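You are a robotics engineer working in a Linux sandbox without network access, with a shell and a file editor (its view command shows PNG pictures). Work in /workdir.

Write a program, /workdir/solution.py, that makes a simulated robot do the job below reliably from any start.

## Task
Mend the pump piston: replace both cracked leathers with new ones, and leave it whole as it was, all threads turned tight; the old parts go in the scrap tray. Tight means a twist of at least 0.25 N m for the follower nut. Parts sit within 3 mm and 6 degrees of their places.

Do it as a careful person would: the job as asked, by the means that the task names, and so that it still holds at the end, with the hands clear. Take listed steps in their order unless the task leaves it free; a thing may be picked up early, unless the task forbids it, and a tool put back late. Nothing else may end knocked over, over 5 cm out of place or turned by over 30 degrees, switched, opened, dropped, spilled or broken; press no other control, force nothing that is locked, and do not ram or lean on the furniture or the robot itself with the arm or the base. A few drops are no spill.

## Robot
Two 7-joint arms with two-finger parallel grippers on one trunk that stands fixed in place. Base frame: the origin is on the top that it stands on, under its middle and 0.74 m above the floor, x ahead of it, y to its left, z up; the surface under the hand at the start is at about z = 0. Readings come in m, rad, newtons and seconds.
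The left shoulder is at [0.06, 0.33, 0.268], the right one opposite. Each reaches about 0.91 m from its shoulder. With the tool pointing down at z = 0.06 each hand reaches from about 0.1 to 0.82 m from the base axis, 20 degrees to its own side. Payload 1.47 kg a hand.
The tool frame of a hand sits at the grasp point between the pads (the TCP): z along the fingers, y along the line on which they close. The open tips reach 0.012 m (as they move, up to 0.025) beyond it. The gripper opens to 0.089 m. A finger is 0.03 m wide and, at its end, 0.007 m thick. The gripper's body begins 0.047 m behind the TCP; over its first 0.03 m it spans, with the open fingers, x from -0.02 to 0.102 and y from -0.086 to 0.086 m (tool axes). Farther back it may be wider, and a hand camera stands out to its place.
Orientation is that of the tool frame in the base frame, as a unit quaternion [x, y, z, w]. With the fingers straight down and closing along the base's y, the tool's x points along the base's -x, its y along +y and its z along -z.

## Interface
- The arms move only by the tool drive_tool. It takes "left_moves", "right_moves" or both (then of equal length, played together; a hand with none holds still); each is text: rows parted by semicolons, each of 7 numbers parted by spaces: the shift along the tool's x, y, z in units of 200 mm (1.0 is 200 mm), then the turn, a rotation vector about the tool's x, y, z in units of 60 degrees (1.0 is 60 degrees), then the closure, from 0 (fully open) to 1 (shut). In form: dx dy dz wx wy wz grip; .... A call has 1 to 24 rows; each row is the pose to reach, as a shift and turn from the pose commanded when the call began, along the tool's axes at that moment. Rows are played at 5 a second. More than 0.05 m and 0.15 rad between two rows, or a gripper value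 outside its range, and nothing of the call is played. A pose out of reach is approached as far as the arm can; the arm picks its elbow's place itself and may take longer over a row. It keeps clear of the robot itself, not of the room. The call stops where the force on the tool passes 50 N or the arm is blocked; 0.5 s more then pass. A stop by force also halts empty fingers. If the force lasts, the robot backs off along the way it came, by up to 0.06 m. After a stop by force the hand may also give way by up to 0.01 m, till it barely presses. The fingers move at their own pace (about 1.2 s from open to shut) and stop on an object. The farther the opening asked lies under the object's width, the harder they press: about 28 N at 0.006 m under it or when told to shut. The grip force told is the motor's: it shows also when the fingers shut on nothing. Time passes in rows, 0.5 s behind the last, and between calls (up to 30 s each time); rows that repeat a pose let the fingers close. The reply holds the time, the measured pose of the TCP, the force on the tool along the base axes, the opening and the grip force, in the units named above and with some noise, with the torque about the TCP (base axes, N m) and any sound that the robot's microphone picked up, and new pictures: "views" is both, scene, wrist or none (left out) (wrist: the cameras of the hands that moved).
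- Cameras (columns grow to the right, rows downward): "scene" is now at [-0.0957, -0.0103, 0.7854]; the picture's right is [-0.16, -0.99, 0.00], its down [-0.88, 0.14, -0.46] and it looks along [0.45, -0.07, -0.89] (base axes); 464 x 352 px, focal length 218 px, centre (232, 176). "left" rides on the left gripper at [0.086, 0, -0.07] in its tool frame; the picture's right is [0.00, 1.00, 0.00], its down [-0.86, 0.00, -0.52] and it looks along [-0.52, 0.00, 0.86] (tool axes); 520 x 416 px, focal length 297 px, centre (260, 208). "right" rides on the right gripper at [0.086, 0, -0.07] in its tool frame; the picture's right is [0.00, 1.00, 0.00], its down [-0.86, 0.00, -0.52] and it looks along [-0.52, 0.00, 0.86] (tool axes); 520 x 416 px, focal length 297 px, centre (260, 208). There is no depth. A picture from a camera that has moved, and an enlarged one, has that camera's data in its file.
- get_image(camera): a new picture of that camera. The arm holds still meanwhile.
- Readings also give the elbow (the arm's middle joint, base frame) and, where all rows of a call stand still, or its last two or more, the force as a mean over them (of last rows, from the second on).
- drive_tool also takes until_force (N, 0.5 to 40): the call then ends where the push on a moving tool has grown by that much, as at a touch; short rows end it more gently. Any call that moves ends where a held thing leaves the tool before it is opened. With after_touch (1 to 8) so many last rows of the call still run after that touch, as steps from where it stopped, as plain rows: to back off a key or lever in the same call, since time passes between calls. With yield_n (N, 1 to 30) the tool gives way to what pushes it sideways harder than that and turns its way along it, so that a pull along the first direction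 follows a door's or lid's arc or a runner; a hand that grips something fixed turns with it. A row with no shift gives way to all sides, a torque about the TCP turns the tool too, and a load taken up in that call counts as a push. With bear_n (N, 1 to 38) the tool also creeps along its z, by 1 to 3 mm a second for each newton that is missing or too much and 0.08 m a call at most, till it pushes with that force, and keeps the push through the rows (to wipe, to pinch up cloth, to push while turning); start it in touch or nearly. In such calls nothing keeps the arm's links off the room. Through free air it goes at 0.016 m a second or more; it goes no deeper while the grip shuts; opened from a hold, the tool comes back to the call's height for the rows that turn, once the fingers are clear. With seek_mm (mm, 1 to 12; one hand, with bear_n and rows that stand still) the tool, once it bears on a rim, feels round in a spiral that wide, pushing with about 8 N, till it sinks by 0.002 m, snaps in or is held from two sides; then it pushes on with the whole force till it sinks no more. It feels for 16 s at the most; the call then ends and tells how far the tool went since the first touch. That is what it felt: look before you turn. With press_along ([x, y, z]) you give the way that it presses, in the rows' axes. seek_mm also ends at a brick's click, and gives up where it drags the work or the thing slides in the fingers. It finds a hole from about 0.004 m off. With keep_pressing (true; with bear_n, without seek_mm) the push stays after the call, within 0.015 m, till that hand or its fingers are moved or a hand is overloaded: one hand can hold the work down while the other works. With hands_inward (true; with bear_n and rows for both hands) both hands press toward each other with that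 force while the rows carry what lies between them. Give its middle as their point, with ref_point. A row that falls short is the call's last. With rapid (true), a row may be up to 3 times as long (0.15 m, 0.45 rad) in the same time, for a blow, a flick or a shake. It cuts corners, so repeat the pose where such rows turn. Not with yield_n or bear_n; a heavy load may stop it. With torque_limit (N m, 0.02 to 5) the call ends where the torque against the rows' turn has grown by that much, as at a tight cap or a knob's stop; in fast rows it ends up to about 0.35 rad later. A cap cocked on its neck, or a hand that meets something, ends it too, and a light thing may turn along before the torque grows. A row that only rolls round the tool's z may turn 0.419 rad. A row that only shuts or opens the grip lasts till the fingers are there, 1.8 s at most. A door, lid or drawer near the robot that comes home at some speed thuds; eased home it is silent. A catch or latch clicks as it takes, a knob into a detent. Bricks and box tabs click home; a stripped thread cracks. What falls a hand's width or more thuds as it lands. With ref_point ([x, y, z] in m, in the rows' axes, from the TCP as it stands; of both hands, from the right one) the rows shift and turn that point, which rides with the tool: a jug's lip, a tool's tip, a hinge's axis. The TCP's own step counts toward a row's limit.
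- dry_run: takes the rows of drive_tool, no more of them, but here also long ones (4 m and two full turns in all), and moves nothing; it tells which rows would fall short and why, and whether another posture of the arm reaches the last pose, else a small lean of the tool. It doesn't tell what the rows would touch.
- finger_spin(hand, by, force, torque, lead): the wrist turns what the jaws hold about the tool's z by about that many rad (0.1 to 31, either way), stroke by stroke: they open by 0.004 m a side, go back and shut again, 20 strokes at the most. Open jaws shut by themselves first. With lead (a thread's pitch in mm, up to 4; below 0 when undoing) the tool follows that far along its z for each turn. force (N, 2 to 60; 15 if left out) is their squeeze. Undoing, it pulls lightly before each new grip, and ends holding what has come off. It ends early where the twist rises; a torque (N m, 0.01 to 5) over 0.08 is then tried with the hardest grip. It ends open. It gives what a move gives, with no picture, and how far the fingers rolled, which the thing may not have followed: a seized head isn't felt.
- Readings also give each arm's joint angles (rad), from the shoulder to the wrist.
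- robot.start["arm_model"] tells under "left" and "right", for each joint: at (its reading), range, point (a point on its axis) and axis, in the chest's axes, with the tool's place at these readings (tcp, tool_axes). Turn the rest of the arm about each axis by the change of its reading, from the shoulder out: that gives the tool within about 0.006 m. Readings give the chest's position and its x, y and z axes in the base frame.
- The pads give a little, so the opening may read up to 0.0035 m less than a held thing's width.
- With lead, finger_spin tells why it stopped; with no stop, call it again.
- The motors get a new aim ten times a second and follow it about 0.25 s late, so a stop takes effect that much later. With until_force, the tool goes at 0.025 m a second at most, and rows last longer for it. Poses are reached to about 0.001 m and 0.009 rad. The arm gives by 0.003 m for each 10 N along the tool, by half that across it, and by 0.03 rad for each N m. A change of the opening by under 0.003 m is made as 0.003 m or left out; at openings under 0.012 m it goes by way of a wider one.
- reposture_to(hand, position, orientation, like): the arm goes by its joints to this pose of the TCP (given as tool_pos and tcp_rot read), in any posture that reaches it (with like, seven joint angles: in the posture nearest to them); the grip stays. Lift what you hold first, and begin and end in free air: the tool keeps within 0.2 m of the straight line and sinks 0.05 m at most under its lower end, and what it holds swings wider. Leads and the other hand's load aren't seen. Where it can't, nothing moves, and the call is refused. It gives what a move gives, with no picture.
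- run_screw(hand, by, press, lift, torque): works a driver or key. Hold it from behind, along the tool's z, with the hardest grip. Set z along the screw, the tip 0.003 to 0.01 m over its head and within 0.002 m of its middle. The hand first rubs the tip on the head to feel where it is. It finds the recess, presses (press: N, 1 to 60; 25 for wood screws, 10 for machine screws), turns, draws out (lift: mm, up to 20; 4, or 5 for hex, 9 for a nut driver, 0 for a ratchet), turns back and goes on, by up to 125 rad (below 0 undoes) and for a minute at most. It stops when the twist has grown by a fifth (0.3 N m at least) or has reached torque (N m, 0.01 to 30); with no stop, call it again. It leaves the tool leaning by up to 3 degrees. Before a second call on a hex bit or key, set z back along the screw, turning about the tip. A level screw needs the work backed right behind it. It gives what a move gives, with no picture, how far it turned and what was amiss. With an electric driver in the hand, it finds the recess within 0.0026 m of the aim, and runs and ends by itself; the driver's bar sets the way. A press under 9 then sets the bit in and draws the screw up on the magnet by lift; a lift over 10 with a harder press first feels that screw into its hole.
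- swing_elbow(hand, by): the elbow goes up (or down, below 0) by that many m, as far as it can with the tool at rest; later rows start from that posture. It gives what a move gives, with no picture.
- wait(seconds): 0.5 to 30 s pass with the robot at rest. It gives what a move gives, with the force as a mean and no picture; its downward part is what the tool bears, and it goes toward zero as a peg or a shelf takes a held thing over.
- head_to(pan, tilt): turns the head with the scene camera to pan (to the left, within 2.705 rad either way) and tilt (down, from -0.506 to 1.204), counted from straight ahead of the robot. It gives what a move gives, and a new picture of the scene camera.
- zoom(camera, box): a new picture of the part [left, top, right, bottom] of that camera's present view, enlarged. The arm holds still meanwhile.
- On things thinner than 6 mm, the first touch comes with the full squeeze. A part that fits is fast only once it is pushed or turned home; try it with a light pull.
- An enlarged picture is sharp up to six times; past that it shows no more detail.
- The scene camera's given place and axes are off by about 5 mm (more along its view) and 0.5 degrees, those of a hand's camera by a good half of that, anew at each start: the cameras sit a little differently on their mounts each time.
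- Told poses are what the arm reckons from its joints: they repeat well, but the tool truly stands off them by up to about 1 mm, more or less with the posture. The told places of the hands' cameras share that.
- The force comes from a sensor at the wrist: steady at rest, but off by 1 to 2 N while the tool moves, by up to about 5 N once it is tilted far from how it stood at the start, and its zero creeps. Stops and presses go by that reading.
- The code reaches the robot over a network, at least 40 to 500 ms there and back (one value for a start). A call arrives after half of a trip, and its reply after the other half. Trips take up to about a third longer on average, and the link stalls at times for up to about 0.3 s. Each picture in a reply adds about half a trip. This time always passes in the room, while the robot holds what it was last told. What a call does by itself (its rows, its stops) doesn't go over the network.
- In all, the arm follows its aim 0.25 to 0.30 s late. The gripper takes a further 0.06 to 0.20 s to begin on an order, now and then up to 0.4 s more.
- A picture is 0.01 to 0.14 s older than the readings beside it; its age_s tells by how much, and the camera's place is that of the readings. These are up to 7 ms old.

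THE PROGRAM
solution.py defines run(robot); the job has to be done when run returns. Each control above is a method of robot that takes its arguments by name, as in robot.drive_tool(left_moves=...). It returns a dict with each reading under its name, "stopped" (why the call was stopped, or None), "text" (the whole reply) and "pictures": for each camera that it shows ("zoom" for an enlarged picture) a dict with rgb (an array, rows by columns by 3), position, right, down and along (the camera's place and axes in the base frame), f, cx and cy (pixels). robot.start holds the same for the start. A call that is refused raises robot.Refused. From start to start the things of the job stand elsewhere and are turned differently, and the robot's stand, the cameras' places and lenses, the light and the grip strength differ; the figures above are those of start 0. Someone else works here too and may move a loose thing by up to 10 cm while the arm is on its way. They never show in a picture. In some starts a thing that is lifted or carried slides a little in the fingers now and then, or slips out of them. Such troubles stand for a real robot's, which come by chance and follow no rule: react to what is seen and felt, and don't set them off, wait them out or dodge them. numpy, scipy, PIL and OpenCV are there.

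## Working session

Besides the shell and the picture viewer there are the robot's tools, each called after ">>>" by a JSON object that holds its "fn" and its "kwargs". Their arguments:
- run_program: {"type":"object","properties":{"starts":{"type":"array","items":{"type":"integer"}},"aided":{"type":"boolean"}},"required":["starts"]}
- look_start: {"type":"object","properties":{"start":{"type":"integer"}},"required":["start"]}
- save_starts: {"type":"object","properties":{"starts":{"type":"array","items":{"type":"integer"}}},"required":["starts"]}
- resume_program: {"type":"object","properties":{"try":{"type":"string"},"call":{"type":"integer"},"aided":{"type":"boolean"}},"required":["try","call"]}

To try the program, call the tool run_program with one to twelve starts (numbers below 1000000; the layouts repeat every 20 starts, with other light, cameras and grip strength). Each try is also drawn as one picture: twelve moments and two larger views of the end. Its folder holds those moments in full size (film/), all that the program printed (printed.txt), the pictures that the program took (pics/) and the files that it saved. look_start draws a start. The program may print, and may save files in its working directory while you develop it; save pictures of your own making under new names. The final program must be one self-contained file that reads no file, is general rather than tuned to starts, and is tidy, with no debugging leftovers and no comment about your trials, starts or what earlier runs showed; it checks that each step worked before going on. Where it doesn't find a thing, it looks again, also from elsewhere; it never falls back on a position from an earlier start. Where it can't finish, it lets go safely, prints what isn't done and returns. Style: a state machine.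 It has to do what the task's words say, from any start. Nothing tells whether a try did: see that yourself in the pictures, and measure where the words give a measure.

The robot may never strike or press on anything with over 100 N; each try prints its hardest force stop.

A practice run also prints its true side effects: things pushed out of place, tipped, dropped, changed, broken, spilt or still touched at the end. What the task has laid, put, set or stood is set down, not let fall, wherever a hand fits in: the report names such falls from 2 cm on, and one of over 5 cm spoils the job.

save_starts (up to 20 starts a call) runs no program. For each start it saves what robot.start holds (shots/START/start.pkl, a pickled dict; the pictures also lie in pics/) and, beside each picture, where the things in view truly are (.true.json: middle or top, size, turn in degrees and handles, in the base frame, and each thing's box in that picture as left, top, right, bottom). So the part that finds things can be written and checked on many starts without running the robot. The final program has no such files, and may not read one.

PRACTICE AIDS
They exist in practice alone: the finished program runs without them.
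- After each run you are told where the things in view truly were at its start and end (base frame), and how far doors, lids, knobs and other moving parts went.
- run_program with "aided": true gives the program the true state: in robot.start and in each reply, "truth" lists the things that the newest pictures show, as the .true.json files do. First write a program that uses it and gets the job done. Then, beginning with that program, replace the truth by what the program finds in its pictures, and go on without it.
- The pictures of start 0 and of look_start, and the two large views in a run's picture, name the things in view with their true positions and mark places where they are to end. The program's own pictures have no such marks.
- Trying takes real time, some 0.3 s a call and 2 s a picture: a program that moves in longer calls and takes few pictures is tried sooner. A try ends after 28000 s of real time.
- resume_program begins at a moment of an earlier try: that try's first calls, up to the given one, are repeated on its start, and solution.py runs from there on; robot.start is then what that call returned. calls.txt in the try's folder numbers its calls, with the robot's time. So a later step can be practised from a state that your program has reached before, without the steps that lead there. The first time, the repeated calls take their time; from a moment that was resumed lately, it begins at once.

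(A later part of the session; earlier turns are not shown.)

```bash
cd /workdir && cat src/a_head.py src/d_arm.py; cat dev.py drop.py x1.py
```

```text
"""Mend the pump piston.

The follower nut comes off, the two cracked leathers go to the scrap tray, the stack is
built up again (leather, spacer, leather, nut) and the nut is turned tight.
Lengths are in m and angles in rad, in the base frame unless said otherwise.
"""
import itertools
from collections import Counter
from dataclasses import dataclass, field, replace
from functools import partial

import cv2
import numpy as np
from scipy.ndimage import map_coordinates
from scipy.optimize import least_squares
from scipy.spatial.transform import Rotation

UP = np.array([0.0, 0.0, 1.0])
MM = 0.001


# ------------------------------------------------------------------ the things of the job

@dataclass(frozen=True)
class Shape:
    """A ring, told by its rims as (radius, depth under the top face), from the top down."""
    outer: tuple
    inner: tuple
    bands: tuple = ()           # further outer rims, which show only from the side
    post: float = 0.0           # how far the stud stands out of its hole

    @property
    def radius(self):
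        return max(radius for radius, _ in self.outer)

    @property
    def height(self):
        return self.outer[-1][1]


def shape_in_mm(*lists_of_rims):
    return Shape(*(tuple((r * MM, d * MM) for r, d in rims) for rims in lists_of_rims))


LEATHER = shape_in_mm([(22.7, 0), (25.4, 16)], [(10.3, 0), (10.3, 4)])
UPTURNED = shape_in_mm([(25.4, 0), (22.7, 16)], [(22.9, 0), (20.5, 12), (10.3, 12), (10.3, 16)])   # a leather, cup up
SPACER = shape_in_mm([(19.9, 0), (21.5, 1.6), (21.0, 27)], [(10.4, 0), (10.4, 27)], [(21.2, 9), (21.2, 18)])
NUT = shape_in_mm([(20.1, 0), (20.8, 16)], [(10.25, 0), (10.25, 16)])
NUT_ON_STUD = shape_in_mm([(20.1, 0)], [(10.25, 0), (8.4, 4), (6.0, 4)])

STUD_RADIUS, STUD_TOP = 0.0099, 0.147
SEATS = (0.104, 0.131, 0.135, 0.151)    # top faces on the piston: leather, spacer, leather, nut
TRAY_FLOOR = 0.004
TIGHTEN_TO = 0.40                       # N m, safely over the 0.25 that is asked for


class Trouble(Exception):
    """A step did not work as it should."""


class OutOfReach(Trouble):
    """An arm cannot get somewhere from the posture that it is in."""


# ------------------------------------------------------------------ moving

DOWN = Rotation.from_quat([0, 1, 0, 0])
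FULL_GAP = 0.0889
YAWS = np.radians(np.arange(-180, 180, 15))
LEANS = (0.0, 0.2, -0.2, 0.35, -0.35)       # above zero the camera's side of the hand is up
TRAVEL_HEIGHTS = (0.22, 0.27, 0.34, 0.40)   # of the TCP
ELBOW_OUT = (1.15, -0.7, -0.31, 1.51, -0.27, 2.29, -1.4)    # a posture that leaves the other arm most room


def wrap(angle):
    return (angle + np.pi) % (2 * np.pi) - np.pi


def pointing_down(yaw, lean=0.0):
    return Rotation.from_euler('z', yaw) * DOWN * Rotation.from_euler('y', lean)


def tip_length(gap):
    """How far the finger tips stand out beyond the TCP at this opening."""
    return np.interp(gap, (0.018, 0.036, 0.053, 0.071, 0.089), (0.0255, 0.0247, 0.0226, 0.0188, 0.0125))


@dataclass
class Pose:
    position: np.ndarray
    turn: Rotation

    @property
    def yaw(self):
        _, _, z, w = (self.turn * DOWN.inv()).as_quat()
        return wrap(2 * np.arctan2(z, w))

    @property
    def slant(self):
        return (Rotation.from_euler('z', -self.yaw) * self.turn * DOWN.inv()).as_rotvec()

    def raised(self, by):
        return Pose(self.position + by * UP, self.turn)

    def at_height(self, z):
        return self.raised(z - self.position[2])

    def is_near(self, other, distance, angle):
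        return np.linalg.norm(self.position - other.position) < distance \
            and (self.turn.inv() * other.turn).magnitude() < angle

    def to_base(self, points):
        return self.position + self.turn.apply(points)

    def to_tool(self, points):
        return self.turn.inv().apply(points - self.position)


def between(start, end, swing, shares):
    """Poses along the straight line, the yaw changing by swing on the way."""
    yaw, first, last = start.yaw, start.slant, end.slant
    return [Pose(start.position + share * (end.position - start.position),
                 Rotation.from_euler('z', yaw + share * swing)
                 * Rotation.from_rotvec(first + share * (last - first)) * DOWN) for share in shares]


class Arm:
    """One arm with its hand and its camera."""

    def __init__(self, robot, side):
        self.robot, self.side = robot, side
        self.outward = 1 if side == 'left' else -1
        self.read(robot.start)
        self.closure = 1 - min(self.gap, FULL_GAP) / FULL_GAP
        self.model = {key: np.array(value, float) for key, value in robot.start['arm_model'][side].items()}
        self.chest = np.array(robot.start['chest position'])
        picture = robot.start['pictures'][side]
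        self.lens = View(picture, self.pose.to_tool(np.array(picture['position'])))
        self.lens.axes = self.pose.turn.inv().apply(self.lens.axes)
        self.mount_error = np.zeros(6)
        self.table_colour = np.zeros(3)
        self.parked = False
        self.overhead = self.pose       # where the hand last was at a travelling height
        self.missed = []                # goals that it fell short of

    def read(self, reply):
        def reading(name):
            return np.array(reply[f'{self.side}_{name}'], float)

        self.pose = Pose(reading('tool_pos'), Rotation.from_quat(reading('tcp_rot')))
        self.gap = float(reading('finger_gap'))
        self.force, self.torque = reading('contact_force'), reading('ft_torque')
        self.joints = reading('joint angles')
        return reply

    def rows(self, poses):
        """The poses as rows for drive_tool; turns run on past half a circle without a jump."""
        rows, last = [], np.array([0.0, 0.0, 0.0, 1.0])
        for pose in poses:
            quaternion = (self.pose.turn.inv() * pose.turn).as_quat()
            last = quaternion if quaternion @ last >= 0 else -quaternion
            turn = unit(last[:3]) * 2 * np.arctan2(np.linalg.norm(last[:3]), last[3])
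            numbers = [*self.pose.to_tool(pose.position) / 0.2, *turn / np.radians(60), self.closure]
            rows.append(' '.join(f'{number:.5f}' for number in numbers))
        return {f'{self.side}_moves': '; '.join(rows)}

    def drive(self, poses, **options):
        self.parked = False
        if self.pose.position[2] > TRAVEL_HEIGHTS[0] - 5 * MM:
            self.overhead = self.pose
        return self.read(self.robot.drive_tool(**self.rows(poses), **options))['stopped']

    def tool_at(self, joints):
        model = self.model
        position, turn = model['tcp'], Rotation.from_matrix(model['tool_axes'].T)
        for point, axis, change in reversed(list(zip(model['point'], model['axis'], joints - model['at']))):
            step = Rotation.from_rotvec(axis * change)
            position, turn = point + step.apply(position - point), step * turn
        return Pose(position + self.chest, turn)

    def distance_to(self, point):
        """From the shoulder, seen from above."""
        return np.linalg.norm((point - self.model['point'][0])[:2])

    def bearing(self, pose):
        """The direction from the shoulder to a pose, seen from above."""
        x, y, _ = pose.position - self.model['point'][0]
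        return np.arctan2(y, x)

    def upright_posture(self, pose):
        """The joint angles that reach a pose with the elbow in the upright plane through hand and shoulder."""
        bearing = self.bearing(pose)
        guess = [-self.outward * bearing, 0, 0, 1.6, 0, 1.4, wrap(self.outward * (pose.yaw - bearing) - np.pi)]

        def misfit(joints):
            tool = self.tool_at(joints)
            return [*100 * (tool.position - pose.position), *20 * (tool.turn.inv() * pose.turn).as_rotvec(), joints[2]]

        return least_squares(misfit, guess).x

    def wrist_at(self, pose):
        """About where the last joint will stand at this pose."""
        turn = pose.yaw - self.pose.yaw - self.bearing(pose) + self.bearing(self.pose)
        return wrap(self.joints[-1] + self.outward * turn)

    def swing(self, start, end):
        """The change of yaw between two poses that keeps the last joint off its ends."""
        change, carried = wrap(end.yaw - start.yaw), self.bearing(end) - self.bearing(start)
        if abs(change - carried) < 0.3:
            return change
        return carried + self.outward * (self.wrist_at(end) - self.wrist_at(start))

    def sweep(self, start, route, stride):
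        """Poses along a route, a stride apart at most; 1 rad of yaw counts as 0.1 m."""
        poses = []
        for first, last in zip([start, *route], route):
            swing = self.swing(first, last)
            count = 1 + int(max(np.linalg.norm(last.position - first.position), 0.1 * abs(swing)) / stride)
            poses += between(first, last, swing, np.arange(1, count + 1) / count)
        return poses

    def can_follow(self, route):
        rows = self.rows(self.sweep(self.pose, route, 0.18))
        try:
            return 'every row is in reach' in self.robot.dry_run(**rows)['text']
        except self.robot.Refused:
            return False

    def glide(self, goal, step, **options):
        """Go straight to goal in rows of that step at most. Returns why it stopped, if it did."""
        for _ in range(12):
            swing = self.swing(self.pose, goal)
            turn = abs(swing) + np.linalg.norm(goal.slant - self.pose.slant)
            needed = max(np.linalg.norm(goal.position - self.pose.position) / step, turn / 0.13, 1)
            ease = [0.3, 0.65] if needed > 2 and step > 0.01 else []
            lengths = np.cumsum([*ease, *[1] * int(np.ceil(needed - 2 * sum(ease))), *ease[::-1]])
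            poses = between(self.pose, goal, swing, lengths / lengths[-1])
            stopped = self.drive(poses[:22], **options)
            if stopped or len(poses) <= 22:
                return stopped
        return 'it gets no nearer'

    def move(self, goal, step=0.035, **options):
        stopped = self.glide(goal, step, **options)
        if stopped:
            raise Trouble(stopped.split(';')[0])
        if not self.pose.is_near(goal, 6 * MM, 0.06):
            self.missed.append(goal)
            raise OutOfReach(f'the {self.side} arm fell short of its goal')

    def settle(self, goal, within=0.3 * MM):
        """Work off the little that a move leaves over."""
        for _ in range(4):
            miss = goal.position - self.pose.position
            if np.hypot(miss[0], miss[1]) < within and abs(miss[2]) < 2.5 * within:
                return
            self.move(goal)

    def open_to(self, gap):
        self.closure = float(np.clip(1 - gap / FULL_GAP, 0, 1))
        self.drive([self.pose] * 2)

    def shut(self):
        self.closure = 1.0
        self.drive([self.pose] * 3)

    def spin(self, **options):
        reply = self.read(self.robot.finger_spin(hand=self.side, **options))
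        self.closure = 1 - min(self.gap, FULL_GAP) / FULL_GAP
        return reply['stopped'] or ''

    def draw_back(self):
        """Gently up to a travelling height: straight up, or else the way that the hand came down."""
        for goal in (self.pose.at_height(TRAVEL_HEIGHTS[0]), self.overhead):
            if self.pose.position[2] < TRAVEL_HEIGHTS[0] - 5 * MM:
                self.glide(goal, 5 * MM, until_force=15)

    def climb(self):
        """Up to where the arm has free air all round."""
        if self.pose.position[2] < 0.33:
            self.glide(self.pose.at_height(0.33), 0.035)
        x, y, z = self.pose.position
        self.glide(Pose(np.array([np.clip(x, 0.25, 0.33), y, max(z, 0.40)]), self.pose.turn), 0.04)

    def reposture(self, goal, like):
        try:
            self.read(self.robot.reposture_to(hand=self.side, position=goal.position.tolist(),
                                              orientation=goal.turn.as_quat().tolist(), like=list(map(float, like))))
        except self.robot.Refused:
            self.glide(goal, 0.04)

    def straighten(self):
        """Bring the elbow upright again: long moves and turns let the arm's posture wander."""
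        self.climb()
        goal = Pose(self.pose.position, pointing_down(1.6 * self.outward))
        self.reposture(goal, self.upright_posture(goal))

    def park(self):
        """Up and out to its own side, clear of the work and of the scene camera's view."""
        if not self.parked:
            rest = Pose(np.array([0.25, 0.32 * self.outward, 0.55]), pointing_down(self.outward))
            self.climb()
            self.glide(Pose(rest.position, self.pose.turn), 0.04)
            self.reposture(rest, ELBOW_OUT)
            self.parked = True

    def view_of(self, picture):
        """A picture of the hand's camera, placed by the tool's reading and the camera's learnt mount."""
        view = View(picture)
        self.pose = Pose(self.pose.position, Rotation.from_matrix(view.axes.T @ self.lens.axes))
        position, axes = remount(self.lens.position, self.lens.axes, self.mount_error)
        view.position, view.axes = self.pose.to_base(position), self.pose.turn.apply(axes)
        view.fingers = [self.pose.to_base(finger_points(self.gap) * [1, way, 1]) for way in (1, -1)]
        return view

    def look(self):
        view = self.view_of(self.robot.get_image(camera=self.side)['pictures'][self.side])
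        self.table_colour = view.balance(self.pose.position).table
        return view

    def look_closely(self, point, half=0.04):
        box = self.lens.box_round(self.pose.to_tool(point), half)
        view = self.view_of(self.robot.zoom(camera=self.side, box=box)['pictures']['zoom'])
        view.colour -= self.table_colour
        return view


def remount(position, axes, error):
    """A camera's place and axes, put right by a shift and a turn in its own axes."""
    return position + error[:3] @ axes, Rotation.from_rotvec(error[3:]).as_matrix().T @ axes


def finger_points(gap):
    """Points on the outside of the finger on the tool's +y side, in the tool frame."""
    tip = tip_length(gap)
    outline = ((-0.035, 0.0), (tip, 0.0), (tip, 0.007), (tip - 0.012, 0.011), (tip - 0.025, 0.014),
               (tip - 0.040, 0.020), (-0.035, 0.035))
    return np.array([(x, gap / 2 + y, z) for z, y in outline for x in (-0.015, 0, 0.015)])


def hand_points(gap):
    """Points on the outside of the fingers, the gripper and its camera, in the tool frame."""
    points = [*finger_points(gap), *finger_points(gap) * [1, -1, 1]]
    blocks = (((-0.015, 0.015), gap / 2 + 0.047, (-0.09, -0.05)),   # knuckles
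              ((-0.032, 0.032), 0.053, (-0.10, -0.044)),            # gripper
              ((-0.043, 0.043), 0.053, (-0.22, -0.11)),             # wrist
              ((-0.062, 0.105), 0.018, (-0.135, -0.075)),           # fittings
              ((0.075, 0.105), 0.016, (-0.075, -0.063)))            # camera
    for xs, y, zs in blocks:
        points += itertools.product(*(np.linspace(low, high, 2 + int((high - low) / 0.022))
                                      for low, high in (xs, (-y, y), zs)))
    return np.array(points)


def box_distance(points, placing, length, width, top, at=(0, 0)):
    x, y, z = placing.to_own(points).T
    beyond = np.abs(x - at[0]) - length / 2, np.abs(y - at[1]) - width / 2, z - top
    return np.linalg.norm(np.maximum(beyond, 0), axis=0)


def post_distance(points, middle, radius, top):
    beyond = np.linalg.norm(points[:, :2] - middle[:2], axis=1) - radius, points[:, 2] - top
    return np.linalg.norm(np.maximum(beyond, 0), axis=0)
# ---- development log (not part of the final program)
import functools, traceback, time
np.set_printoptions(precision=4, suppress=True, linewidth=220)
LOG = open('log.txt', 'w')
CLOCK = [0.0, 0, 0]
def log(*a):
    print('%6.1f #%d p%d' % tuple(CLOCK), *a, file=LOG, flush=True)
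class Spy:
    def __init__(s, robot): s._r = robot; s.start = robot.start; s.Refused = robot.Refused
    def __getattr__(s, name):
        fn = getattr(s._r, name)
        def call(**kw):
            r = fn(**kw); CLOCK[1] += 1; CLOCK[2] += len(r.get('pictures') or {})
            CLOCK[0] = r.get('clock', CLOCK[0])
            if name == 'dry_run':
                if 'every row' not in r['text']: log('    dry:', r['text'][:150])
            elif r.get('stopped') or name == 'finger_spin' or 'sound' in r['text']:
                keys = ('clock', 'left_', 'right_', 'chest', 'head', 'right joints', 'left joints')
                log('   ', name, ' | '.join(l for l in r['text'].split('\n') if not l.startswith(keys)).replace('the force on the tool changed by as much as was asked', 'TOUCH').split('; the commanded pose')[0][:260])
            return r
        return call
import pickle
class Saver(pickle.Pickler):
    def persistent_id(s, o):
        if isinstance(o, Spy): return 'robot'
        n = getattr(o, '__name__', None) if callable(o) else None
        if n and globals().get(n) is o and getattr(o, '__module__', None) == Pose.__module__: return n
class Loader(pickle.Unpickler):
    def persistent_load(s, n): return s.robot if n == 'robot' else globals()[n]
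def save_state(job):
    for a in job.arms: a.lens.logs = a.lens.colour = None
    with open('state_%d.pkl' % CLOCK[1], 'wb') as f: Saver(f).dump((job, list(CLOCK)))
def load_state(robot, run, call):
    with open('/workdir/runs/%s/state_%d.pkl' % (run, call), 'rb') as f:
        l = Loader(f); l.robot = Spy(robot); job, clock = l.load()
    CLOCK[0], CLOCK[1] = clock[:2]
    job.__dict__.setdefault('crooked', False)
    for a in job.arms: a.lens.fingers = []
    for p in job.bench.parts:
        p.__dict__.setdefault('doubted', [])
        p.shape = next(s for s in (LEATHER, UPTURNED, SPACER, NUT) if s.outer == p.shape.outer)
    return job
def wrap_method(cls, name, after=None, before=False):
    fn = getattr(cls, name)
    @functools.wraps(fn)
    def w(self, *a, **k):
        if before: save_state(self)
        if before: log('STATE', name, self.bench.held.name if self.bench.held else (self.wanted().name if self.wanted() else ''), *[np.round(a.joints, 1) for a in self.arms if not a.parked])
        try: r = fn(self, *a, **k)
        except Trouble as t:
            if before: log('  TROUBLE', t, [l.name for l in traceback.extract_tb(t.__traceback__) if l.name != 'w'])
            raise
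        if after: log('  ', name, after(self, r, *a))
        return r
    setattr(cls, name, w)
def pl(p): return None if p is None else '(%.3f %.3f %.0f s%.2f)' % (p.x, p.y, np.degrees(p.yaw), p.score)
AFTER = dict(
    survey=lambda s, r: f'leaf {pl(s.bench.leaflet)} tray {pl(s.bench.tray)} plate {pl(s.bench.plate)} new {[p.top for p in s.bench.new]} {s.arm.side} {s.home_yaw}',
    calibrate=lambda s, r: f'{s.arm.mount_error * 1000} stud {s.bench.stud}')
for n in ('survey calibrate unscrew pull_off lay_aside scrap fetch thread_on tighten inspect recover regroup search turn_over').split():
    if hasattr(Job, n): wrap_method(Job, n, AFTER.get(n), True)
wrap_method(Job, 'measure_held', lambda s, r: 'CROOKED' if s.crooked else f'{s.held_top * 1000} tilt {np.degrees(s.held_axis[0]):.1f} base {s.holder.pose.to_base(s.held_top)} gap {s.holder.gap} F {s.holder.force}')
wrap_method(Job, 'plan', lambda s, r, *a: r and f'{a[0].side} yaw {np.degrees(r[0]):.0f} lean {r[1]} via {[np.round(p.position, 3).tolist() for p in r[2]]}')
wrap_method(Job, 'sight_on_piston', lambda s, r, *a: f'{r} {a[0].top}')
wrap_method(Bench, 'find_level', lambda s, r, *a: f'{a[1].name} {r} {a[1].top}')
wrap_method(Bench, 'find_tumbled', lambda s, r, *a: f'{r} at {a[2]} ' + (f'{a[1].centre} axis {np.round(a[1].axis, 2)} {"UPTURNED" * (a[1].shape is UPTURNED)}' if r else ''))
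wrap_method(Bench, 'is_in_tray', lambda s, r, *a: f'{r} {green(a[0].sample(a[0].colour, disc(a[1].top, 0.022))).mean():.2f}')
wrap_method(Bench, 'find_tray', lambda s, r, *a: f'{r} {pl(s.tray)}')
wrap_method(Arm, 'reposture', lambda s, r, *a: f'{s.side} {np.round(s.joints, 1)}')
_fit = fit_ring
def fit_ring(view, shape, top, axis, freedoms):
    f = _fit(view, shape, top, axis, freedoms)
    if 2 < len(freedoms) < 5 or freedoms[0][2] > 0.004: log('      fit s%.2f' % f.support, 'd', np.round((f.top - top) * 1000, 2), 'col', np.round(np.median(f.colour, 0), 2))
    return f
_tumbled = fit_tumbled
def fit_tumbled(view, shapes, centre, tinted):
    t = time.time(); f = _tumbled(view, shapes, centre, tinted)
    log('      tumbled s%.2f' % f.support, f.top, np.round(f.axis, 2), 'up' * (f.shape is UPTURNED), 'col', np.round(np.median(f.colour, 0), 2), '%.1fs' % (time.time() - t))
    return f
def run(robot):
    t = time.time()
    try: Job(Spy(robot)).run()
    except Exception: log(traceback.format_exc()); raise
    log('END real %.0f s' % (time.time() - t))
# ---- experiment: parts are let fall on purpose
def dropper(plans):
    """plans: {(state, part name): [(ref, dx, dy, z, lean), ...]}"""
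    def hook(name):
        orig = getattr(Job, name)
        def state(job):
            part = job.bench.held
            todo = plans.get((name, part.name))
            if not todo: return orig(job)
            ref, dx, dy, z, lean = todo.pop(0)
            arm = job.holder
            place = getattr(job.bench, ref).to_base([dx, dy, z])
            log('DROP', part.name, ref, dx, dy, z, lean, place)
            route = next(filter(None, (job.route(arm, job.carrying(place, job.home_yaw + d, lean)) for d in (0, 0.8, -0.8, 1.6, -1.6))), None)
            if route is None:
                log('DROP out of reach'); return
            job.follow(arm, route)
            if lean > 1.1:
                arm.glide(arm.pose.raised(-0.06), 0.003, until_force=2)
                arm.open_to(0.07); arm.glide(Pose(arm.pose.to_base([0, 0, -0.07]), arm.pose.turn), 0.01)
            arm.open_to(0.075); arm.shut()
            raise Trouble('dropped on purpose %d %s' % (len(todo), part.name))
        state.__name__ = name
        setattr(Job, name, state)
    for name in {n for n, _ in plans}: hook(name)
def experiment(robot, run, call, plans, first=None):
    job = load_state(robot, run, call)
    dropper(plans)
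    def once():
        del job.survey
        return getattr(job, first)() if first else None
    job.survey = once
    global MOST_REPEATS
    MOST_REPEATS = 3
    try: job.run()
    except Exception: log(traceback.format_exc()); raise
    log('END')
def run(robot):
    experiment(robot, '037_start18', 226, {('thread_on', 'upper new leather'): [('plate', 0.004, 0.003, 0.167, 0), ('plate', 0.0, 0.005, 0.167, 0), ('plate', -0.003, -0.002, 0.167, 0)]})
```

```bash
cd /workdir && cat src/b_vision.py src/c_find.py; cat an.py off.py lg.sh dl.sh
```

```text
# ------------------------------------------------------------------ seeing

class View:
    """A picture and its camera. Colours are log brightness, log red/green and log green/blue."""

    def __init__(self, picture, position=None):
        self.logs = np.log(np.asarray(picture['rgb'], np.float32)[..., :3] + 12)
        red, green, blue = np.moveaxis(self.logs, 2, 0)
        self.colour = np.dstack([self.logs.mean(2), red - green, green - blue])
        self.position = np.array(picture['position'] if position is None else position, float)
        self.axes = np.array([picture['right'], picture['down'], picture['along']], float)
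        self.f = picture['f']
        self.middle = np.array([picture['cx'], picture['cy']]) - 0.5
        self.size = np.array(self.logs.shape[1::-1])
        self.fingers = []       # the corners of each finger, in a hand's picture

    def project(self, points):
        local = (np.asarray(points) - self.position) @ self.axes.T
        return self.middle + self.f * local[..., :2] / np.maximum(local[..., 2:], 0.01)

    def shows(self, points):
        pixels = self.project(points)
        return np.all((pixels >= 0) & (pixels <= self.size - 1), axis=-1)

    @property
    def aim(self):
        """The point of the table top in the middle of the picture."""
        ray = np.append((self.size / 2 - self.middle) / self.f, 1) @ self.axes
        return self.position - ray * self.position[2] / min(ray[2], -0.2)

    @property
    def shows_parts(self):
        """Whether it is fine enough for that."""
        return self.scale_at(self.aim) > 400

    def scale_at(self, point):
        """Pixels to the metre at that point."""
        return self.f / max((point - self.position) @ self.axes[2], 0.03)

    def box_round(self, point, half):
        """The part of the picture that shows so much to each side of a point."""
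        reach = np.clip(half * self.scale_at(point) / self.size[1], 0.09, 0.5) * self.size
        middle = np.clip(self.project(point), reach, self.size - reach)
        return [int(round(edge)) for edge in (*(middle - reach), *(middle + reach))]

    def sample(self, image, points):
        """The image's values at these points; zero where the picture does not reach."""
        column, row = np.moveaxis(np.rint(self.project(points)).astype(int), -1, 0)
        inside = (column >= 0) & (column < self.size[0]) & (row >= 0) & (row < self.size[1])
        values = image[row * inside, column * inside]
        return values * (inside if image.ndim == 2 else inside[..., None])

    def flatten(self, image, xs, ys, z):
        """The image as it lies on the level plane at height z, x along the rows."""
        pixels = self.project(np.stack(np.broadcast_arrays(xs[:, None], ys[None, :], z), -1)).astype(np.float32)
        return cv2.remap(image, pixels[..., 0], pixels[..., 1], cv2.INTER_LINEAR, borderMode=cv2.BORDER_REPLICATE)

    def mask_without(self, *bodies):
        """One all over the picture, but zero at its border and on these bodies, each given by its corners."""
        mask = np.pad(np.ones(self.size[::-1] - 2, np.float32), 1)
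        for corners in bodies:
            cv2.fillConvexPoly(mask, cv2.convexHull(np.rint(self.project(corners)).astype(np.int32)), 0)
        return mask

    def balance(self, around):
        """Count colours from that of the table top round this place."""
        steps = np.linspace(-0.2, 0.2, 41)
        flat, shown = (self.flatten(image, around[0] + steps, around[1] + steps, 0.0)
                       for image in (self.colour, self.mask_without()))
        pool = flat[shown > 0] if shown.sum() > 50 else self.colour.reshape(-1, 3)
        plain = (pool[:, 0] > np.percentile(pool[:, 0], 90) - 0.7) & (np.abs(pool[:, 1] - 0.08) < 0.2)
        self.table = np.median(pool[plain] if plain.any() else pool, axis=0)
        self.colour = self.colour - self.table
        return self


def ramp(value, zero, one):
    return np.clip((value - zero) / (one - zero), 0, 1)


def orange(colour):
    return ramp(colour[..., 1], 0.12, 0.24) * ramp(colour[..., 2], 0.05, 0.15) \
        * ramp(colour[..., 2] - colour[..., 1], 0.22, 0.10)


def brass(colour):
    return ramp(colour[..., 2], 0.15, 0.30) * ramp(colour[..., 2] - colour[..., 1], 0.0, 0.15)


def grey(colour):
    return ramp(colour[..., 1], 0.16, 0.08) * ramp(colour[..., 1], -0.22, -0.14) * ramp(colour[..., 2], 0.12, 0.02)


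def green(colour):
    return ramp(colour[..., 1], -0.08, -0.17)


def dark(colour):
    return ramp(colour[..., 0], -0.3, -0.6) * grey(colour) * (1 - green(colour))


def white(colour):
    return ramp(colour[..., 0], 0.05, 0.3) * ramp(np.abs(colour[..., 1]), 0.25, 0.15)


def unlike_table(colour):
    return np.maximum(ramp(np.abs(colour[..., 1:]).sum(-1), 0.04, 0.10), ramp(colour[..., 0], -0.6, -0.9))


def edge_field(image, blur):
    """Strength and way of the edges, as the cosine and sine of twice the gradient's angle."""
    smooth = cv2.GaussianBlur(image, (0, 0), blur)
    along_x, along_y = (cv2.Sobel(smooth, cv2.CV_32F, *order) for order in ((1, 0), (0, 1)))
    xx, yy, xy = (along_x ** 2).sum(2), (along_y ** 2).sum(2), (along_x * along_y).sum(2)
    power = xx + yy
    return np.dstack([xx - yy, 2 * xy]) / (power + 6 * np.median(power) + 1e-4)[..., None]


def visible_rims(shape, eye):
    """Points of a ring's rims that are seen from eye, and points a little farther round."""
    points, onward = [], []
    away = np.hypot(eye[0], eye[1])
    from_side = bool(eye[2] < 0.9 * away)
    for rims, side in ((shape.outer + shape.bands * from_side, 1), (shape.inner, -1)):
        for radius, depth in rims:
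            angle = np.linspace(0, 2 * np.pi, int(24 + 2000 * radius), endpoint=False)
            ring, beside = (np.stack(np.broadcast_arrays(radius * np.cos(a), radius * np.sin(a), -depth), -1)
                            for a in (angle, angle + 0.01))
            sight = (eye - ring)[:, :2] / max(eye[2] + depth, 1e-6)     # sideways for each metre that it rises
            outward = (sight * ring[:, :2]).sum(1) / radius
            seen = np.ones(len(ring), bool)
            for other, level in rims:
                if level < depth:
                    seen &= side * (np.linalg.norm(ring[:, :2] + sight * (depth - level), axis=1) - other) > 0.6 * MM
                    seen &= (side < 0) | (outward > 0) | (radius + outward * (depth - level) > other)
            for rise in np.linspace(0, shape.post, 12 * int(shape.post > 0)):
                seen &= np.linalg.norm(ring[:, :2] + sight * (depth + rise), axis=1) > STUD_RADIUS
            points.append(ring[seen])
            onward.append(beside[seen])
    if from_side:                       # its flanks show as two lines
        depth = np.arange(2 * MM, shape.height, MM)
        radius = np.interp(depth, *np.transpose(shape.outer)[::-1])
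        for way in (1, -1):
            angle = np.arctan2(eye[1], eye[0]) + way * np.arccos(min(shape.radius / away, 1))
            points.append(np.stack([radius * np.cos(angle), radius * np.sin(angle), -depth], -1))
            onward.append(points[-1] - 0.2 * MM * UP)
    return np.concatenate(points), np.concatenate(onward)


def unit(vector):
    return vector / np.maximum(np.linalg.norm(vector, axis=-1, keepdims=True), 1e-12)


def tilt_onto(start, end):
    """The least turn that takes one direction to another."""
    hinge = np.cross(start, end)
    if np.linalg.norm(hinge) < 1e-9:
        hinge = np.cross(start, [0.6, 0.8, 0.0])
    return Rotation.from_rotvec(unit(hinge) * np.arccos(np.clip(np.dot(start, end), -1, 1)))


@dataclass
class Fit:
    shape: Shape
    top: np.ndarray
    axis: np.ndarray
    support: float
    colour: np.ndarray


def fit_ring(view, shape, top, axis, freedoms):
    """Fit a ring's rims to a picture.

    top is the middle of its top face and axis stands out of that face. Each freedom is
    (shift, turn, reach, step): a way in which the ring may lie off, and how far to search.
    """
    frame = tilt_onto(UP, axis)
    shifts, turns = (np.array([freedom[k] for freedom in freedoms], float) for k in (0, 1))
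    scale = view.scale_at(top)

    def pose(amounts):
        return top + amounts @ shifts, Rotation.from_rotvec(amounts @ turns) * frame

    def rims_at(amounts):
        origin, turn = pose(amounts)
        return visible_rims(shape, turn.inv().apply(view.position - origin))

    def pixels(amounts, points):
        origin, turn = pose(amounts)
        return view.project(origin[..., None, :] + points @ np.swapaxes(turn.as_matrix(), -1, -2))

    def across(amounts, rims):
        spots = pixels(amounts, rims[0])
        return spots, unit(pixels(amounts, rims[1]) - spots)[..., ::-1] * [1, -1]

    def agreement(edges, amounts, rims):
        spots, normal = across(amounts, rims)
        column, row = np.moveaxis(np.clip(np.rint(spots), 0, view.size - 1).astype(int), -1, 0)
        found = edges[row, column]
        return found[..., 0] * (normal[..., 0] ** 2 - normal[..., 1] ** 2) \
            + found[..., 1] * 2 * normal[..., 0] * normal[..., 1]

    coarse = edge_field(view.logs, max(0.8, 0.45 * MM * scale))
    grid = np.array(list(itertools.product(*(np.arange(-round(reach / step), round(reach / step) + 1) * step
                                             for _, _, reach, step in freedoms))))
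    rims = rims_at(np.zeros(len(freedoms)))
    scores = np.concatenate([agreement(coarse, batch, rims).mean(-1)
                             for batch in np.array_split(grid, 1 + len(grid) // 1500)])
    amounts = grid[np.argmax(scores)]

    blur = max(0.7, 0.14 * MM * scale)
    smooth = np.moveaxis(cv2.GaussianBlur(view.logs, (0, 0), blur), 2, 0)
    steps = np.array([freedom[3] for freedom in freedoms])
    for window in np.maximum(np.array([1.2, 0.8, 0.5, 0.35]) * MM * scale, 1.5):
        rims = rims_at(amounts)
        spots, normal = across(amounts, rims)
        offsets = np.linspace(-window, window, 25)
        line = spots[:, None] + offsets[None, :, None] * normal[:, None]
        rise = sum((map_coordinates(channel, (line + 0.7 * normal[:, None]).T[::-1], order=1, mode='nearest')
                    - map_coordinates(channel, (line - 0.7 * normal[:, None]).T[::-1], order=1, mode='nearest')) ** 2
                   for channel in smooth).T ** 0.5
        peak = np.argmax(rise, axis=1)
        strength = rise.max(1)
        weight = np.sqrt(strength / (strength + 0.05)) * (peak > 0) * (peak < len(offsets) - 1)
        edge = spots + offsets[peak, None] * normal
        before = amounts

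        def misfit(change):
            gaps = ((pixels(before + change * steps, rims[0]) - edge) * normal).sum(1)
            return np.concatenate([weight * gaps / (0.25 * window), 0.3 * change])

        amounts = before + steps * least_squares(misfit, np.zeros(len(steps)), loss='cauchy', diff_step=None).x

    origin, turn = pose(amounts)
    support = agreement(edge_field(view.logs, 1.3 * blur), amounts, rims_at(amounts)).mean()
    angle = np.linspace(0, 2 * np.pi, 60)
    face = origin + turn.apply(0.74 * shape.outer[0][0] * np.stack([np.cos(angle), np.sin(angle), 0 * angle], -1))
    return Fit(shape, origin, turn.apply(UP), float(support), view.sample(view.colour, face))


def shift(way, reach, step=MM):
    return way, (0, 0, 0), reach, step


def tilt(hinge, reach, step=0.06):
    return (0, 0, 0), hinge, reach, step


def sliding(reach):
    return [shift((1, 0, 0), reach), shift((0, 1, 0), reach)]


def fit_tumbled(view, shapes, centre, tinted):
    """Fit a ring that may lie in any way, with its centre within about 0.02 m of the line of sight to that point.

    tinted is an image of how like the ring each pixel is; the fit's support counts how well the ring stands out in it.
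    """
    scale, spot = view.scale_at(centre), view.project(centre)
    shrink = min(1.0, 1 / (MM * scale))
    logs, tinted = (cv2.resize(image.astype(np.float32), None, fx=shrink, fy=shrink, interpolation=cv2.INTER_AREA)
                    for image in (view.logs, tinted))
    signs = np.dstack([edge_field(logs, 0.8), 0.5 * tinted])
    signs = cv2.getRectSubPix(signs, (121, 121), tuple((spot + 0.5) * shrink - 0.5))

    def pattern(shape, top, axis, half):
        """Weights for the signs: the way of the ring's edges, and its outline against the band round it."""
        turn = tilt_onto(UP, axis)
        points, onward = ((view.project(top + turn.apply(rim)) - spot) * shrink + half
                          for rim in visible_rims(shape, turn.inv().apply(view.position - top)))
        cells = np.clip(np.rint(points), 0, 2 * half).astype(np.int32)
        twice = 2 * np.arctan2(*(onward - points).T[::-1])
        edges = np.zeros((2 * half + 1, 2 * half + 1, 2), np.float32)
        edges[cells[:, 1], cells[:, 0]] = -np.stack([np.cos(twice), np.sin(twice)], -1)
        inside = cv2.fillConvexPoly(np.zeros_like(edges[..., 0]), cv2.convexHull(cells), 1)
        band = cv2.dilate(inside, np.ones((11, 11))) - inside
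        return np.dstack([edges / np.square(edges).sum(), inside / inside.sum() - band / band.sum()])

    facing, guesses = tilt_onto(UP, unit(view.position - centre)), []
    for shape, k in itertools.product(shapes, range(400)):
        slope, bearing = np.arccos(1 - (k + 0.5) / 400), 2.39996 * k        # an even spread over half a sphere
        axis = facing.apply([np.sin(slope) * np.cos(bearing), np.sin(slope) * np.sin(bearing), np.cos(slope)])
        top = centre + shape.height / 2 * axis
        _, score, _, best = cv2.minMaxLoc(cv2.matchTemplate(signs, pattern(shape, top, axis, 38), cv2.TM_CCORR))
        guesses.append((score, shape, top + (np.array(best) - 22) / (shrink * scale) @ view.axes[:2], axis))
    fits = []
    for _, shape, top, axis in sorted(guesses, key=lambda guess: -guess[0]):
        if len(fits) < 5 and all(fit.shape is not shape or fit.axis @ axis < 0.96 for fit in fits):
            hinges = tilt_onto(UP, axis).as_matrix().T[:2]
            depth = 0.01 * np.linalg.norm(top - view.position)
            fit = fit_ring(view, shape, top, axis, [*(shift(way, MM) for way in view.axes[:2]),
                                                    shift(unit(top - view.position), 2 * depth, depth),
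                                                    *(tilt(hinge, 0.06) for hinge in hinges)])
            standing_out = (pattern(shape, fit.top, fit.axis, 60) * signs).sum() / 1.5
            fits.append(replace(fit, support=0.5 * fit.support + standing_out))
    return max(fits, key=lambda fit: fit.support)


class Overhead:
    """A picture as it lies on a level plane, for a search round one place."""
    CELL = 1.5 * MM
    ROW, COLUMN = np.mgrid[-28:29, -28:29] * CELL
    DISTANCE = np.hypot(ROW, COLUMN)

    def __init__(self, view, z, around, reach, mask):
        steps = np.arange(-reach - 0.03, reach + 0.03, self.CELL)
        self.xs, self.ys, self.z = around[0] + steps, around[1] + steps, z
        self.within = np.hypot(steps[:, None], steps[None, :]) <= reach
        self.view, self.flatten = view, partial(view.flatten, xs=self.xs, ys=self.ys, z=z)
        self.shown = self.flatten(mask)

    def mean_over(self, image, mask, factor=1.0):
        weights = mask * factor / mask.sum()
        return cv2.filter2D((image * self.shown).astype(np.float32), -1, weights.astype(np.float32))

    def mean_between(self, image, inner, outer):
        return self.mean_over(image, (self.DISTANCE >= inner) & (self.DISTANCE < outer))

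    def peaks(self, score, least, count):
        score, places = score * self.within, []
        while len(places) < count and score.max() > least:
            i, j = np.unravel_index(np.argmax(score), score.shape)
            places.append(np.array([self.xs[i], self.ys[j], self.z]))
            score[max(i - 16, 0):i + 17, max(j - 16, 0):j + 17] = 0
        return places

    def rings(self, shape, tint):
        """Likely places of a level ring whose top face lies in the plane, the best first."""
        edges, twice = edge_field(self.flatten(self.view.logs), 0.8), 2 * np.arctan2(self.ROW, self.COLUMN)
        hole, face = shape.inner[0][0], shape.outer[0][0]
        roundness = 0
        for radius in (hole, (face + shape.radius) / 2):
            rim = np.exp(-((self.DISTANCE - radius) / self.CELL) ** 2)
            roundness += self.mean_over(edges[..., 0], rim, np.cos(twice))
            roundness += self.mean_over(edges[..., 1], rim, np.sin(twice))
        tinted = self.mean_between(tint(self.flatten(self.view.colour)), 0.0122, face - 2 * MM)
        return self.peaks(np.maximum(roundness, 0) / 2 * tinted, 0.12, 6)

    def patches(self, image):
        """Places where the image is high over about a part's size, the clearest first."""
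        flat = self.flatten(image)
        return self.peaks(self.mean_between(flat, 0, 0.021) - self.mean_between(flat, 0.030, 0.042), 0.25, 30)


@dataclass
class Placing:
    """Where a thing stands on the table, and how well a picture bears that out."""
    x: float
    y: float
    yaw: float
    score: float = 1.0

    def to_base(self, points):
        return Rotation.from_euler('z', self.yaw).apply(points) + [self.x, self.y, 0]

    def to_own(self, points):
        return Rotation.from_euler('z', -self.yaw).apply(np.asarray(points) - [self.x, self.y, 0])


def fit_outline(view, image, outline, start, reach, swing, step):
    """Place a flat quadrilateral so that the image is high just inside it and low just outside."""
    corners = np.array(outline, float)
    sides = np.roll(corners, -1, 0) - corners
    inward = unit(np.roll(sides, -1, 0))
    along = np.linspace(0.1, 0.9, 9)[:, None, None]
    lever = np.abs(corners[:, :2]).max()
    best = start
    while True:
        inside, outside = ((corners + along * sides + way * 0.8 * step * inward).reshape(-1, 3) for way in (1, -1))
        spread = np.arange(-round(reach / step), round(reach / step) + 1) * step
        places = np.stack(np.meshgrid(best.x + spread, best.y + spread, [0.0]), -1).reshape(-1, 1, 3)
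        tried = []
        for yaw in best.yaw + np.linspace(-swing, swing, 2 * int(np.ceil(swing * lever / step)) + 1):
            turn = Rotation.from_euler('z', yaw)
            within, without = places + turn.apply(inside), places + turn.apply(outside)
            scores = ((view.sample(image, within) - view.sample(image, without)) * view.shows(without)).mean(1)
            tried.append(Placing(*places[np.argmax(scores), 0, :2], yaw, scores.max()))
        best = max(tried, key=lambda placing: placing.score)
        if step < 2.5 * MM or step * view.scale_at(best.to_base(corners).mean(0)) < 2.0:
            return best
        reach, swing, step = 1.5 * step, 1.5 * step / lever, step / 2


def level_outline(length, width, z):
    return [(a * length / 2, b * width / 2, z) for a, b in ((-1, -1), (1, -1), (1, 1), (-1, 1))]


TRAY_RIM = level_outline(0.160, 0.110, 0.028)
PLATE_TOP = level_outline(0.140, 0.080, 0.010)
ROBOT_FEET = ((0.0, 0.0), (0.06, 0.33), (0.06, -0.33))
TRUNK = list(itertools.product((-0.15, 0.05), (-0.045, 0.045), (0.0, 0.3)))
LEAFLET_SHEET = [(0, -0.21, 0), (0.134, -0.21, 0.265), (0.134, 0.21, 0.265), (0, 0.21, 0)]
import sys,glob,re
for d in sorted(sum((glob.glob('runs/'+a+'*') for a in sys.argv[1:]),[])):
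    try: L=open(d+'/log.txt').read().split('\n')
    except OSError: continue
    st=''; out=[]; ys=[]; fits=[]; last=None; spins=0
    for l in L:
        t=l[7:]
        if 'STATE' in l: st=' '.join(l.split('STATE ')[1].split('[')[0].split()); 
        m=re.search(r'fit s([\d.]+)',l)
        if m: last=float(m.group(1))
        m=re.search(r'measure_held \[ *(\S+) +(\S+) +(\S+) *\] tilt (\S+)',l)
        if m:
            x,y,z,tl=map(float,m.groups()); ys.append(y)
            exp={'nut':10.8,'spacer':3.0}.get(st.split()[-1],9.0)
            if st.split()[0] in('pull_off','unscrew'): exp=z
            if abs(x)>2 or abs(y)>0.7 or abs(z-exp)>2 or abs(tl)>2: out.append(f'{l.split()[1]} {l.split()[2]} {st}: held {x:.1f} {y:.1f} {z:.1f} t{tl}')
        if ('measure_held' in l or 'sight_on' in l or 'find_level' in l and 'True' in l) and last is not None and last<0.56 and st!='survey': out.append(f'{l.split()[1]} {l.split()[2]} {st}: weak {last} {l.split()[3]}')
        if 'measure_held' in l or 'sight_on' in l or 'find_level' in l: last=None
        if 'finger_spin' in l: spins+=1
        if 'drive_tool' in l and not st.startswith(('scrap','lay_aside')) or 'sound' in l or 'TROUBLE' in l or 'left the tool' in l: out.append(f'{st}: '+' '.join(t.split())[:150])
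    print(d[5:],'spins',spins,'y %.2f..%.2f'%(min(ys),max(ys)) if ys else '', L[-2].split('END')[-1] if 'END' in L[-2] else 'NO END')
    for o in out: print('    ',o)
"""offline helpers: exec the program + dev in one namespace, load states and pictures"""
import os, sys, glob, numpy as np
os.makedirs('/tmp/off', exist_ok=True)
sys.path.insert(0, '/workdir')
from vt import load
G = {'__name__': 'solution'}
import types
mod = types.ModuleType('solution'); sys.modules['solution'] = mod; G = mod.__dict__
cwd = os.getcwd(); os.chdir('/tmp/off')
exec(compile(open('/workdir/main.py').read() + '\n' + open('/workdir/dev.py').read(), 'solution', 'exec'), G)
os.chdir(cwd)
G['log'] = lambda *a: print(*a)
class R: start = None; Refused = Exception
def state(run, call): return G['load_state'](R(), run, call)
globals().update({k: v for k, v in G.items() if not k.startswith('__')})
def pic(run, k):
    fs = sorted(glob.glob(f'/workdir/runs/{run}/pics/*.png'), key=lambda f: int(f.split('/')[-1].split('_')[0]))
    fs = [f for f in fs if '/000_' not in f]
    resumed = not any('/000_' in f for f in glob.glob(f'/workdir/runs/{run}/pics/*.png'))
    return fs[k - 1 + SKIP.get(run, 0)]
SKIP = {}
def hand_view(arm, path):
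    p = load(path); arm.view_of(p); R = arm.pose.turn
    arm.pose = Pose(np.array(p['position']) - R.apply(arm.lens.position), R)
    return arm.view_of(p)
#!/bin/bash
# brief log of a run: lg.sh 021_start17 [pattern]
grep -E "${2:-STATE|TROUBLE|END|Error|Traceback|left the tool|sound|reposture|plan}" runs/$1/log.txt | cut -c1-${3:-170}
#!/bin/bash
# log of a drop experiment
grep -E "STATE|TROUBLE|DROP|END|GAVE|Error|File|tumbled s|find_tumbled|measure_held|sight_on|plan |stopped|is_in" runs/$1/log.txt | sed -E 's/ via \[\[.*//; s/(STATE [a-z_ ]+)\[.*/\1/; s/ gap 0.*//; s/ col .*//; s/  +/ /g; s/^ *[0-9.]+ //' | uniq | cut -c1-150
```

```bash
cd /workdir && ./dl.sh 041_start100 | head -120; ls runs/041_start100/*.pkl | tr '\n' ' '
```

```text
#0 p0 STATE survey 
#11 p2 STATE calibrate 
#26 p7 STATE unscrew 
#34 p8 sight_on_piston True [ 0.2756 -0.092 0.1538]
#42 p9 sight_on_piston True [ 0.2756 -0.092 0.1572]
#50 p9 finger_spin fingers rolled: -12.392 | strokes: 5 | stopped: it has come off its thread and is still held
#53 p10 measure_held [ 0.3804 0.0781 13.5019] tilt 0.0 base [ 0.275 -0.0917 0.2069]
#53 p10 STATE lay_aside follower nut 
#54 p10 plan right yaw -90 lean 0.0
#59 p12 measure_held [ 0.6364 0.0784 13.216 ] tilt -0.1 base [ 0.2762 -0.2522 0.0608]
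#60 p12 drive_tool stopped in row 7 (right hand): the held thing left the tool
#60 p12 TROUBLE the follower nut has left the fingers ['lay_aside', 'set_down', 'check_hold']
#60 p12 STATE recover follower nut 
#64 p12 STATE search 
#70 p14 tumbled s1.36 [ 0.2767 -0.2532 0.0153] [-0. -0.01 1. ] 
#70 p14 find_tumbled True at [ 0.2775 -0.2534 0.014 ] [ 0.2768 -0.253 0.0082] axis [-0. -0.01 1. ] 
#70 p14 STATE pull_off 
#83 p15 measure_held [-0.86 0.0658 8.7219] tilt -0.0 base [ 0.2756 -0.0927 0.2112]
#83 p15 STATE scrap upper cracked leather 
#84 p15 plan right yaw -45 lean 0.0
#87 p16 plan right yaw -75 lean 0.0
#91 p18 measure_held [-0.7548 0.0888 8.5738] tilt 0.2 base [ 0.4337 -0.2325 0.0655]
#93 p18 drive_tool stopped in row 6 (right hand): TOUCH
#96 p19 is_in_tray True 0.10
#96 p19 STATE pull_off 
#112 p20 measure_held [1.0459 0.0265 2.2573] tilt -0.9 base [ 0.2754 -0.0916 0.2177]
#112 p20 STATE lay_aside spacer 
#113 p20 plan right yaw -90 lean 0.0
#117 p22 measure_held [1.0577 0.0408 2.3317] tilt -0.5 base [ 0.1623 -0.1562 0.0719]
#119 p22 drive_tool stopped in row 6 (right hand): TOUCH
#122 p23 STATE pull_off 
#138 p24 measure_held [-0.4677 0.0653 9.5317] tilt 0.1 base [ 0.2754 -0.0927 0.2103]
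#138 p24 STATE scrap lower cracked leather 
#139 p24 plan right yaw -75 lean 0.0
#143 p26 measure_held [-0.3717 0.0585 9.2759] tilt -0.0 base [ 0.4821 -0.2859 0.0649]
#145 p26 drive_tool stopped in row 7 (right hand): TOUCH
#148 p27 is_in_tray True 0.09
#148 p27 STATE fetch lower new leather 
#149 p27 plan right yaw -90 lean 0.0
#154 p28 plan right yaw -90 lean 0.0
#164 p32 measure_held [0.0982 0.0674 9.3858] tilt 0.1 base [0.1429 0.0213 0.0566]
#164 p32 STATE thread_on lower new leather 
#169 p33 measure_held [0.0461 0.0655 9.4375] tilt 0.1 base [ 0.2758 -0.0922 0.1749]
#175 p34 measure_held [0.0488 0.0778 9.4999] tilt 0.0 base [ 0.2758 -0.0925 0.1041]
#178 p35 sight_on_piston True [ 0.2756 -0.092 0.1035]
#178 p35 STATE fetch spacer 
#179 p35 plan right yaw -90 lean 0.0
#190 p38 drive_tool stopped in row 4 (right hand): the held thing left the tool
#190 p38 TROUBLE stopped in row 4 (right hand): the held thing left the tool ['fetch', 'move']
#190 p38 STATE recover spacer 
#194 p38 STATE search spacer 
#200 p40 tumbled s1.19 [ 0.1582 -0.1614 0.0194] [0.02 0.06 1. ] 
#200 p40 find_tumbled True at [ 0.1577 -0.1626 0.014 ] [ 0.1584 -0.1613 0.0149] axis [0.02 0.06 1. ] 
#200 p40 STATE fetch spacer 
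#201 p40 plan right yaw -105 lean 0.0
#205 p42 tumbled s1.04 [ 0.1584 -0.1622 0.0201] [0.02 0.08 1. ] 
#205 p42 find_tumbled True at [ 0.1584 -0.1613 0.0149] [ 0.1589 -0.1606 0.0151] axis [0.02 0.08 1. ] 
#209 p44 tumbled s0.93 [ 0.1591 -0.1605 0.0259] [-0. -0.01 1. ] 
#209 p44 find_tumbled True at [ 0.1589 -0.1606 0.0151] [ 0.1593 -0.1597 0.0137] axis [-0. -0.01 1. ] 
#213 p45 measure_held [-0.0853 0.1174 2.3686] tilt -0.9 base [ 0.1595 -0.1593 0.0675]
#213 p45 STATE thread_on spacer 
#218 p46 measure_held [0.0986 0.1184 2.2232] tilt -0.7 base [ 0.2752 -0.0916 0.1867]
#221 p47 measure_held [-0.4863 0.0875 2.7102] tilt -2.5 base [ 0.2756 -0.0919 0.1315]
#224 p48 sight_on_piston True [ 0.2756 -0.092 0.1298]
#224 p48 STATE fetch upper new leather 
#228 p48 plan right yaw -90 lean 0.0
#232 p49 plan right yaw -90 lean 0.0
#246 p53 measure_held [0.0375 0.0659 8.959 ] tilt 0.2 base [0.2108 0.0907 0.0563]
#246 p53 STATE thread_on upper new leather 
#248 p53 drive_tool heard: thud | stopped in row 7 (right hand): the held thing left the tool
#248 p53 TROUBLE stopped in row 7 (right hand): the held thing left the tool ['thread_on', 'travel', 'follow', 'move']
#248 p53 STATE recover upper new leather 
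#249 p53 drive_tool stopped in row 1 (right hand): the held thing left the tool
#250 p53 STATE search upper new leather 
#256 p55 tumbled s1.17 [0.2116 0.0923 0.0127] [-0.01 0.11 0.99] 
#256 p55 find_tumbled True at [0.211 0.0921 0.014 ] [0.2116 0.0919 0.0108] axis [-0.01 0.11 0.99] 
#256 p55 STATE fetch upper new leather 
#257 p55 plan right yaw -90 lean -0.2
#261 p57 tumbled s1.19 [0.2119 0.0926 0.0146] [-0.01 0. 1. ] 
#261 p57 find_tumbled True at [0.2116 0.0919 0.0108] [0.212 0.0932 0.0082] axis [-0.01 0. 1. ] 
#265 p59 tumbled s1.24 [0.2124 0.093 0.0157] [-0. 0. 1.] 
#265 p59 find_tumbled True at [0.212 0.0932 0.0082] [0.2124 0.0933 0.0081] axis [-0. 0. 1.] 
#269 p60 measure_held [-0.5703 0.0677 12.166 ] tilt -11.0 base [0.2118 0.0932 0.0566]
#269 p60 STATE lay_aside upper new leather 
#270 p60 plan right yaw -90 lean 0.0
#275 p62 measure_held [3.0304 0.0519 0.8112] tilt -11.4 base [0.2351 0.0688 0.0716]
#277 p62 drive_tool stopped in row 3 (right hand): TOUCH
#277 p62 TROUBLE the upper new leather did not come to rest where it should ['lay_aside', 'set_down']
#277 p62 STATE recover upper new leather 
#280 p62 STATE lay_aside upper new leather 
#281 p62 plan right yaw -90 lean 0.2
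#285 p64 measure_held [3.063 0.0617 0.7744] tilt -11.5 base [ 0.1633 -0.157 0.0661]
#298 p64 TROUBLE the upper new leather did not come to rest where it should ['lay_aside', 'set_down']
#298 p64 STATE recover upper new leather 
#301 p64 STATE lay_aside upper new leather 
#302 p64 plan right yaw -90 lean 0.2
#305 p66 measure_held [3.0346 0.0625 0.8085] tilt -11.4 base [ 0.1628 -0.1567 0.0654]
#318 p66 TROUBLE the upper new leather did not come to rest where it should ['lay_aside', 'set_down']
#318 p66 STATE recover upper new leather 
#321 p66 STATE lay_aside upper new leather 
#322 p66 plan right yaw -90 lean 0.2
#325 p68 measure_held [3.0419 0.0579 0.826 ] tilt -11.4 base [ 0.1626 -0.1573 0.0664]
#338 p68 TROUBLE the upper new leather did not come to rest where it should ['lay_aside', 'set_down']
#338 p68 STATE recover upper new leather 
#341 p68 STATE lay_aside upper new leather 
#342 p68 plan right yaw -90 lean 0.2
#345 p70 measure_held [3.1126 0.0901 0.773 ] tilt -11.4 base [ 0.1622 -0.1571 0.066 ]
#358 p70 TROUBLE the upper new leather did not come to rest where it should ['lay_aside', 'set_down']
#366 p70 END real 359 s
runs/041_start100/state_0.pkl runs/041_start100/state_11.pkl runs/041_start100/state_112.pkl runs/041_start100/state_122.pkl runs/041_start100/state_138.pkl runs/041_start100/state_148.pkl runs/041_start100/state_164.pkl runs/041_start100/state_178.pkl runs/041_start100/state_190.pkl runs/041_start100/state_194.pkl runs/041_start100/state_200.pkl runs/041_start100/state_213.pkl runs/041_start100/state_224.pkl runs/041_start100/state_246.pkl runs/041_start100/state_248.pkl runs/041_start100/state_250.pkl runs/041_start100/state_256.pkl runs/041_start100/state_26.pkl runs/041_start100/state_269.pkl runs/041_start100/state_277.pkl runs/041_start100/state_280.pkl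 runs/041_start100/state_298.pkl runs/041_start100/state_301.pkl runs/041_start100/state_318.pkl runs/041_start100/state_321.pkl runs/041_start100/state_338.pkl runs/041_start100/state_341.pkl runs/041_start100/state_53.pkl runs/041_start100/state_60.pkl runs/041_start100/state_64.pkl runs/041_start100/state_70.pkl runs/041_start100/state_83.pkl runs/041_start100/state_96.pkl 
```

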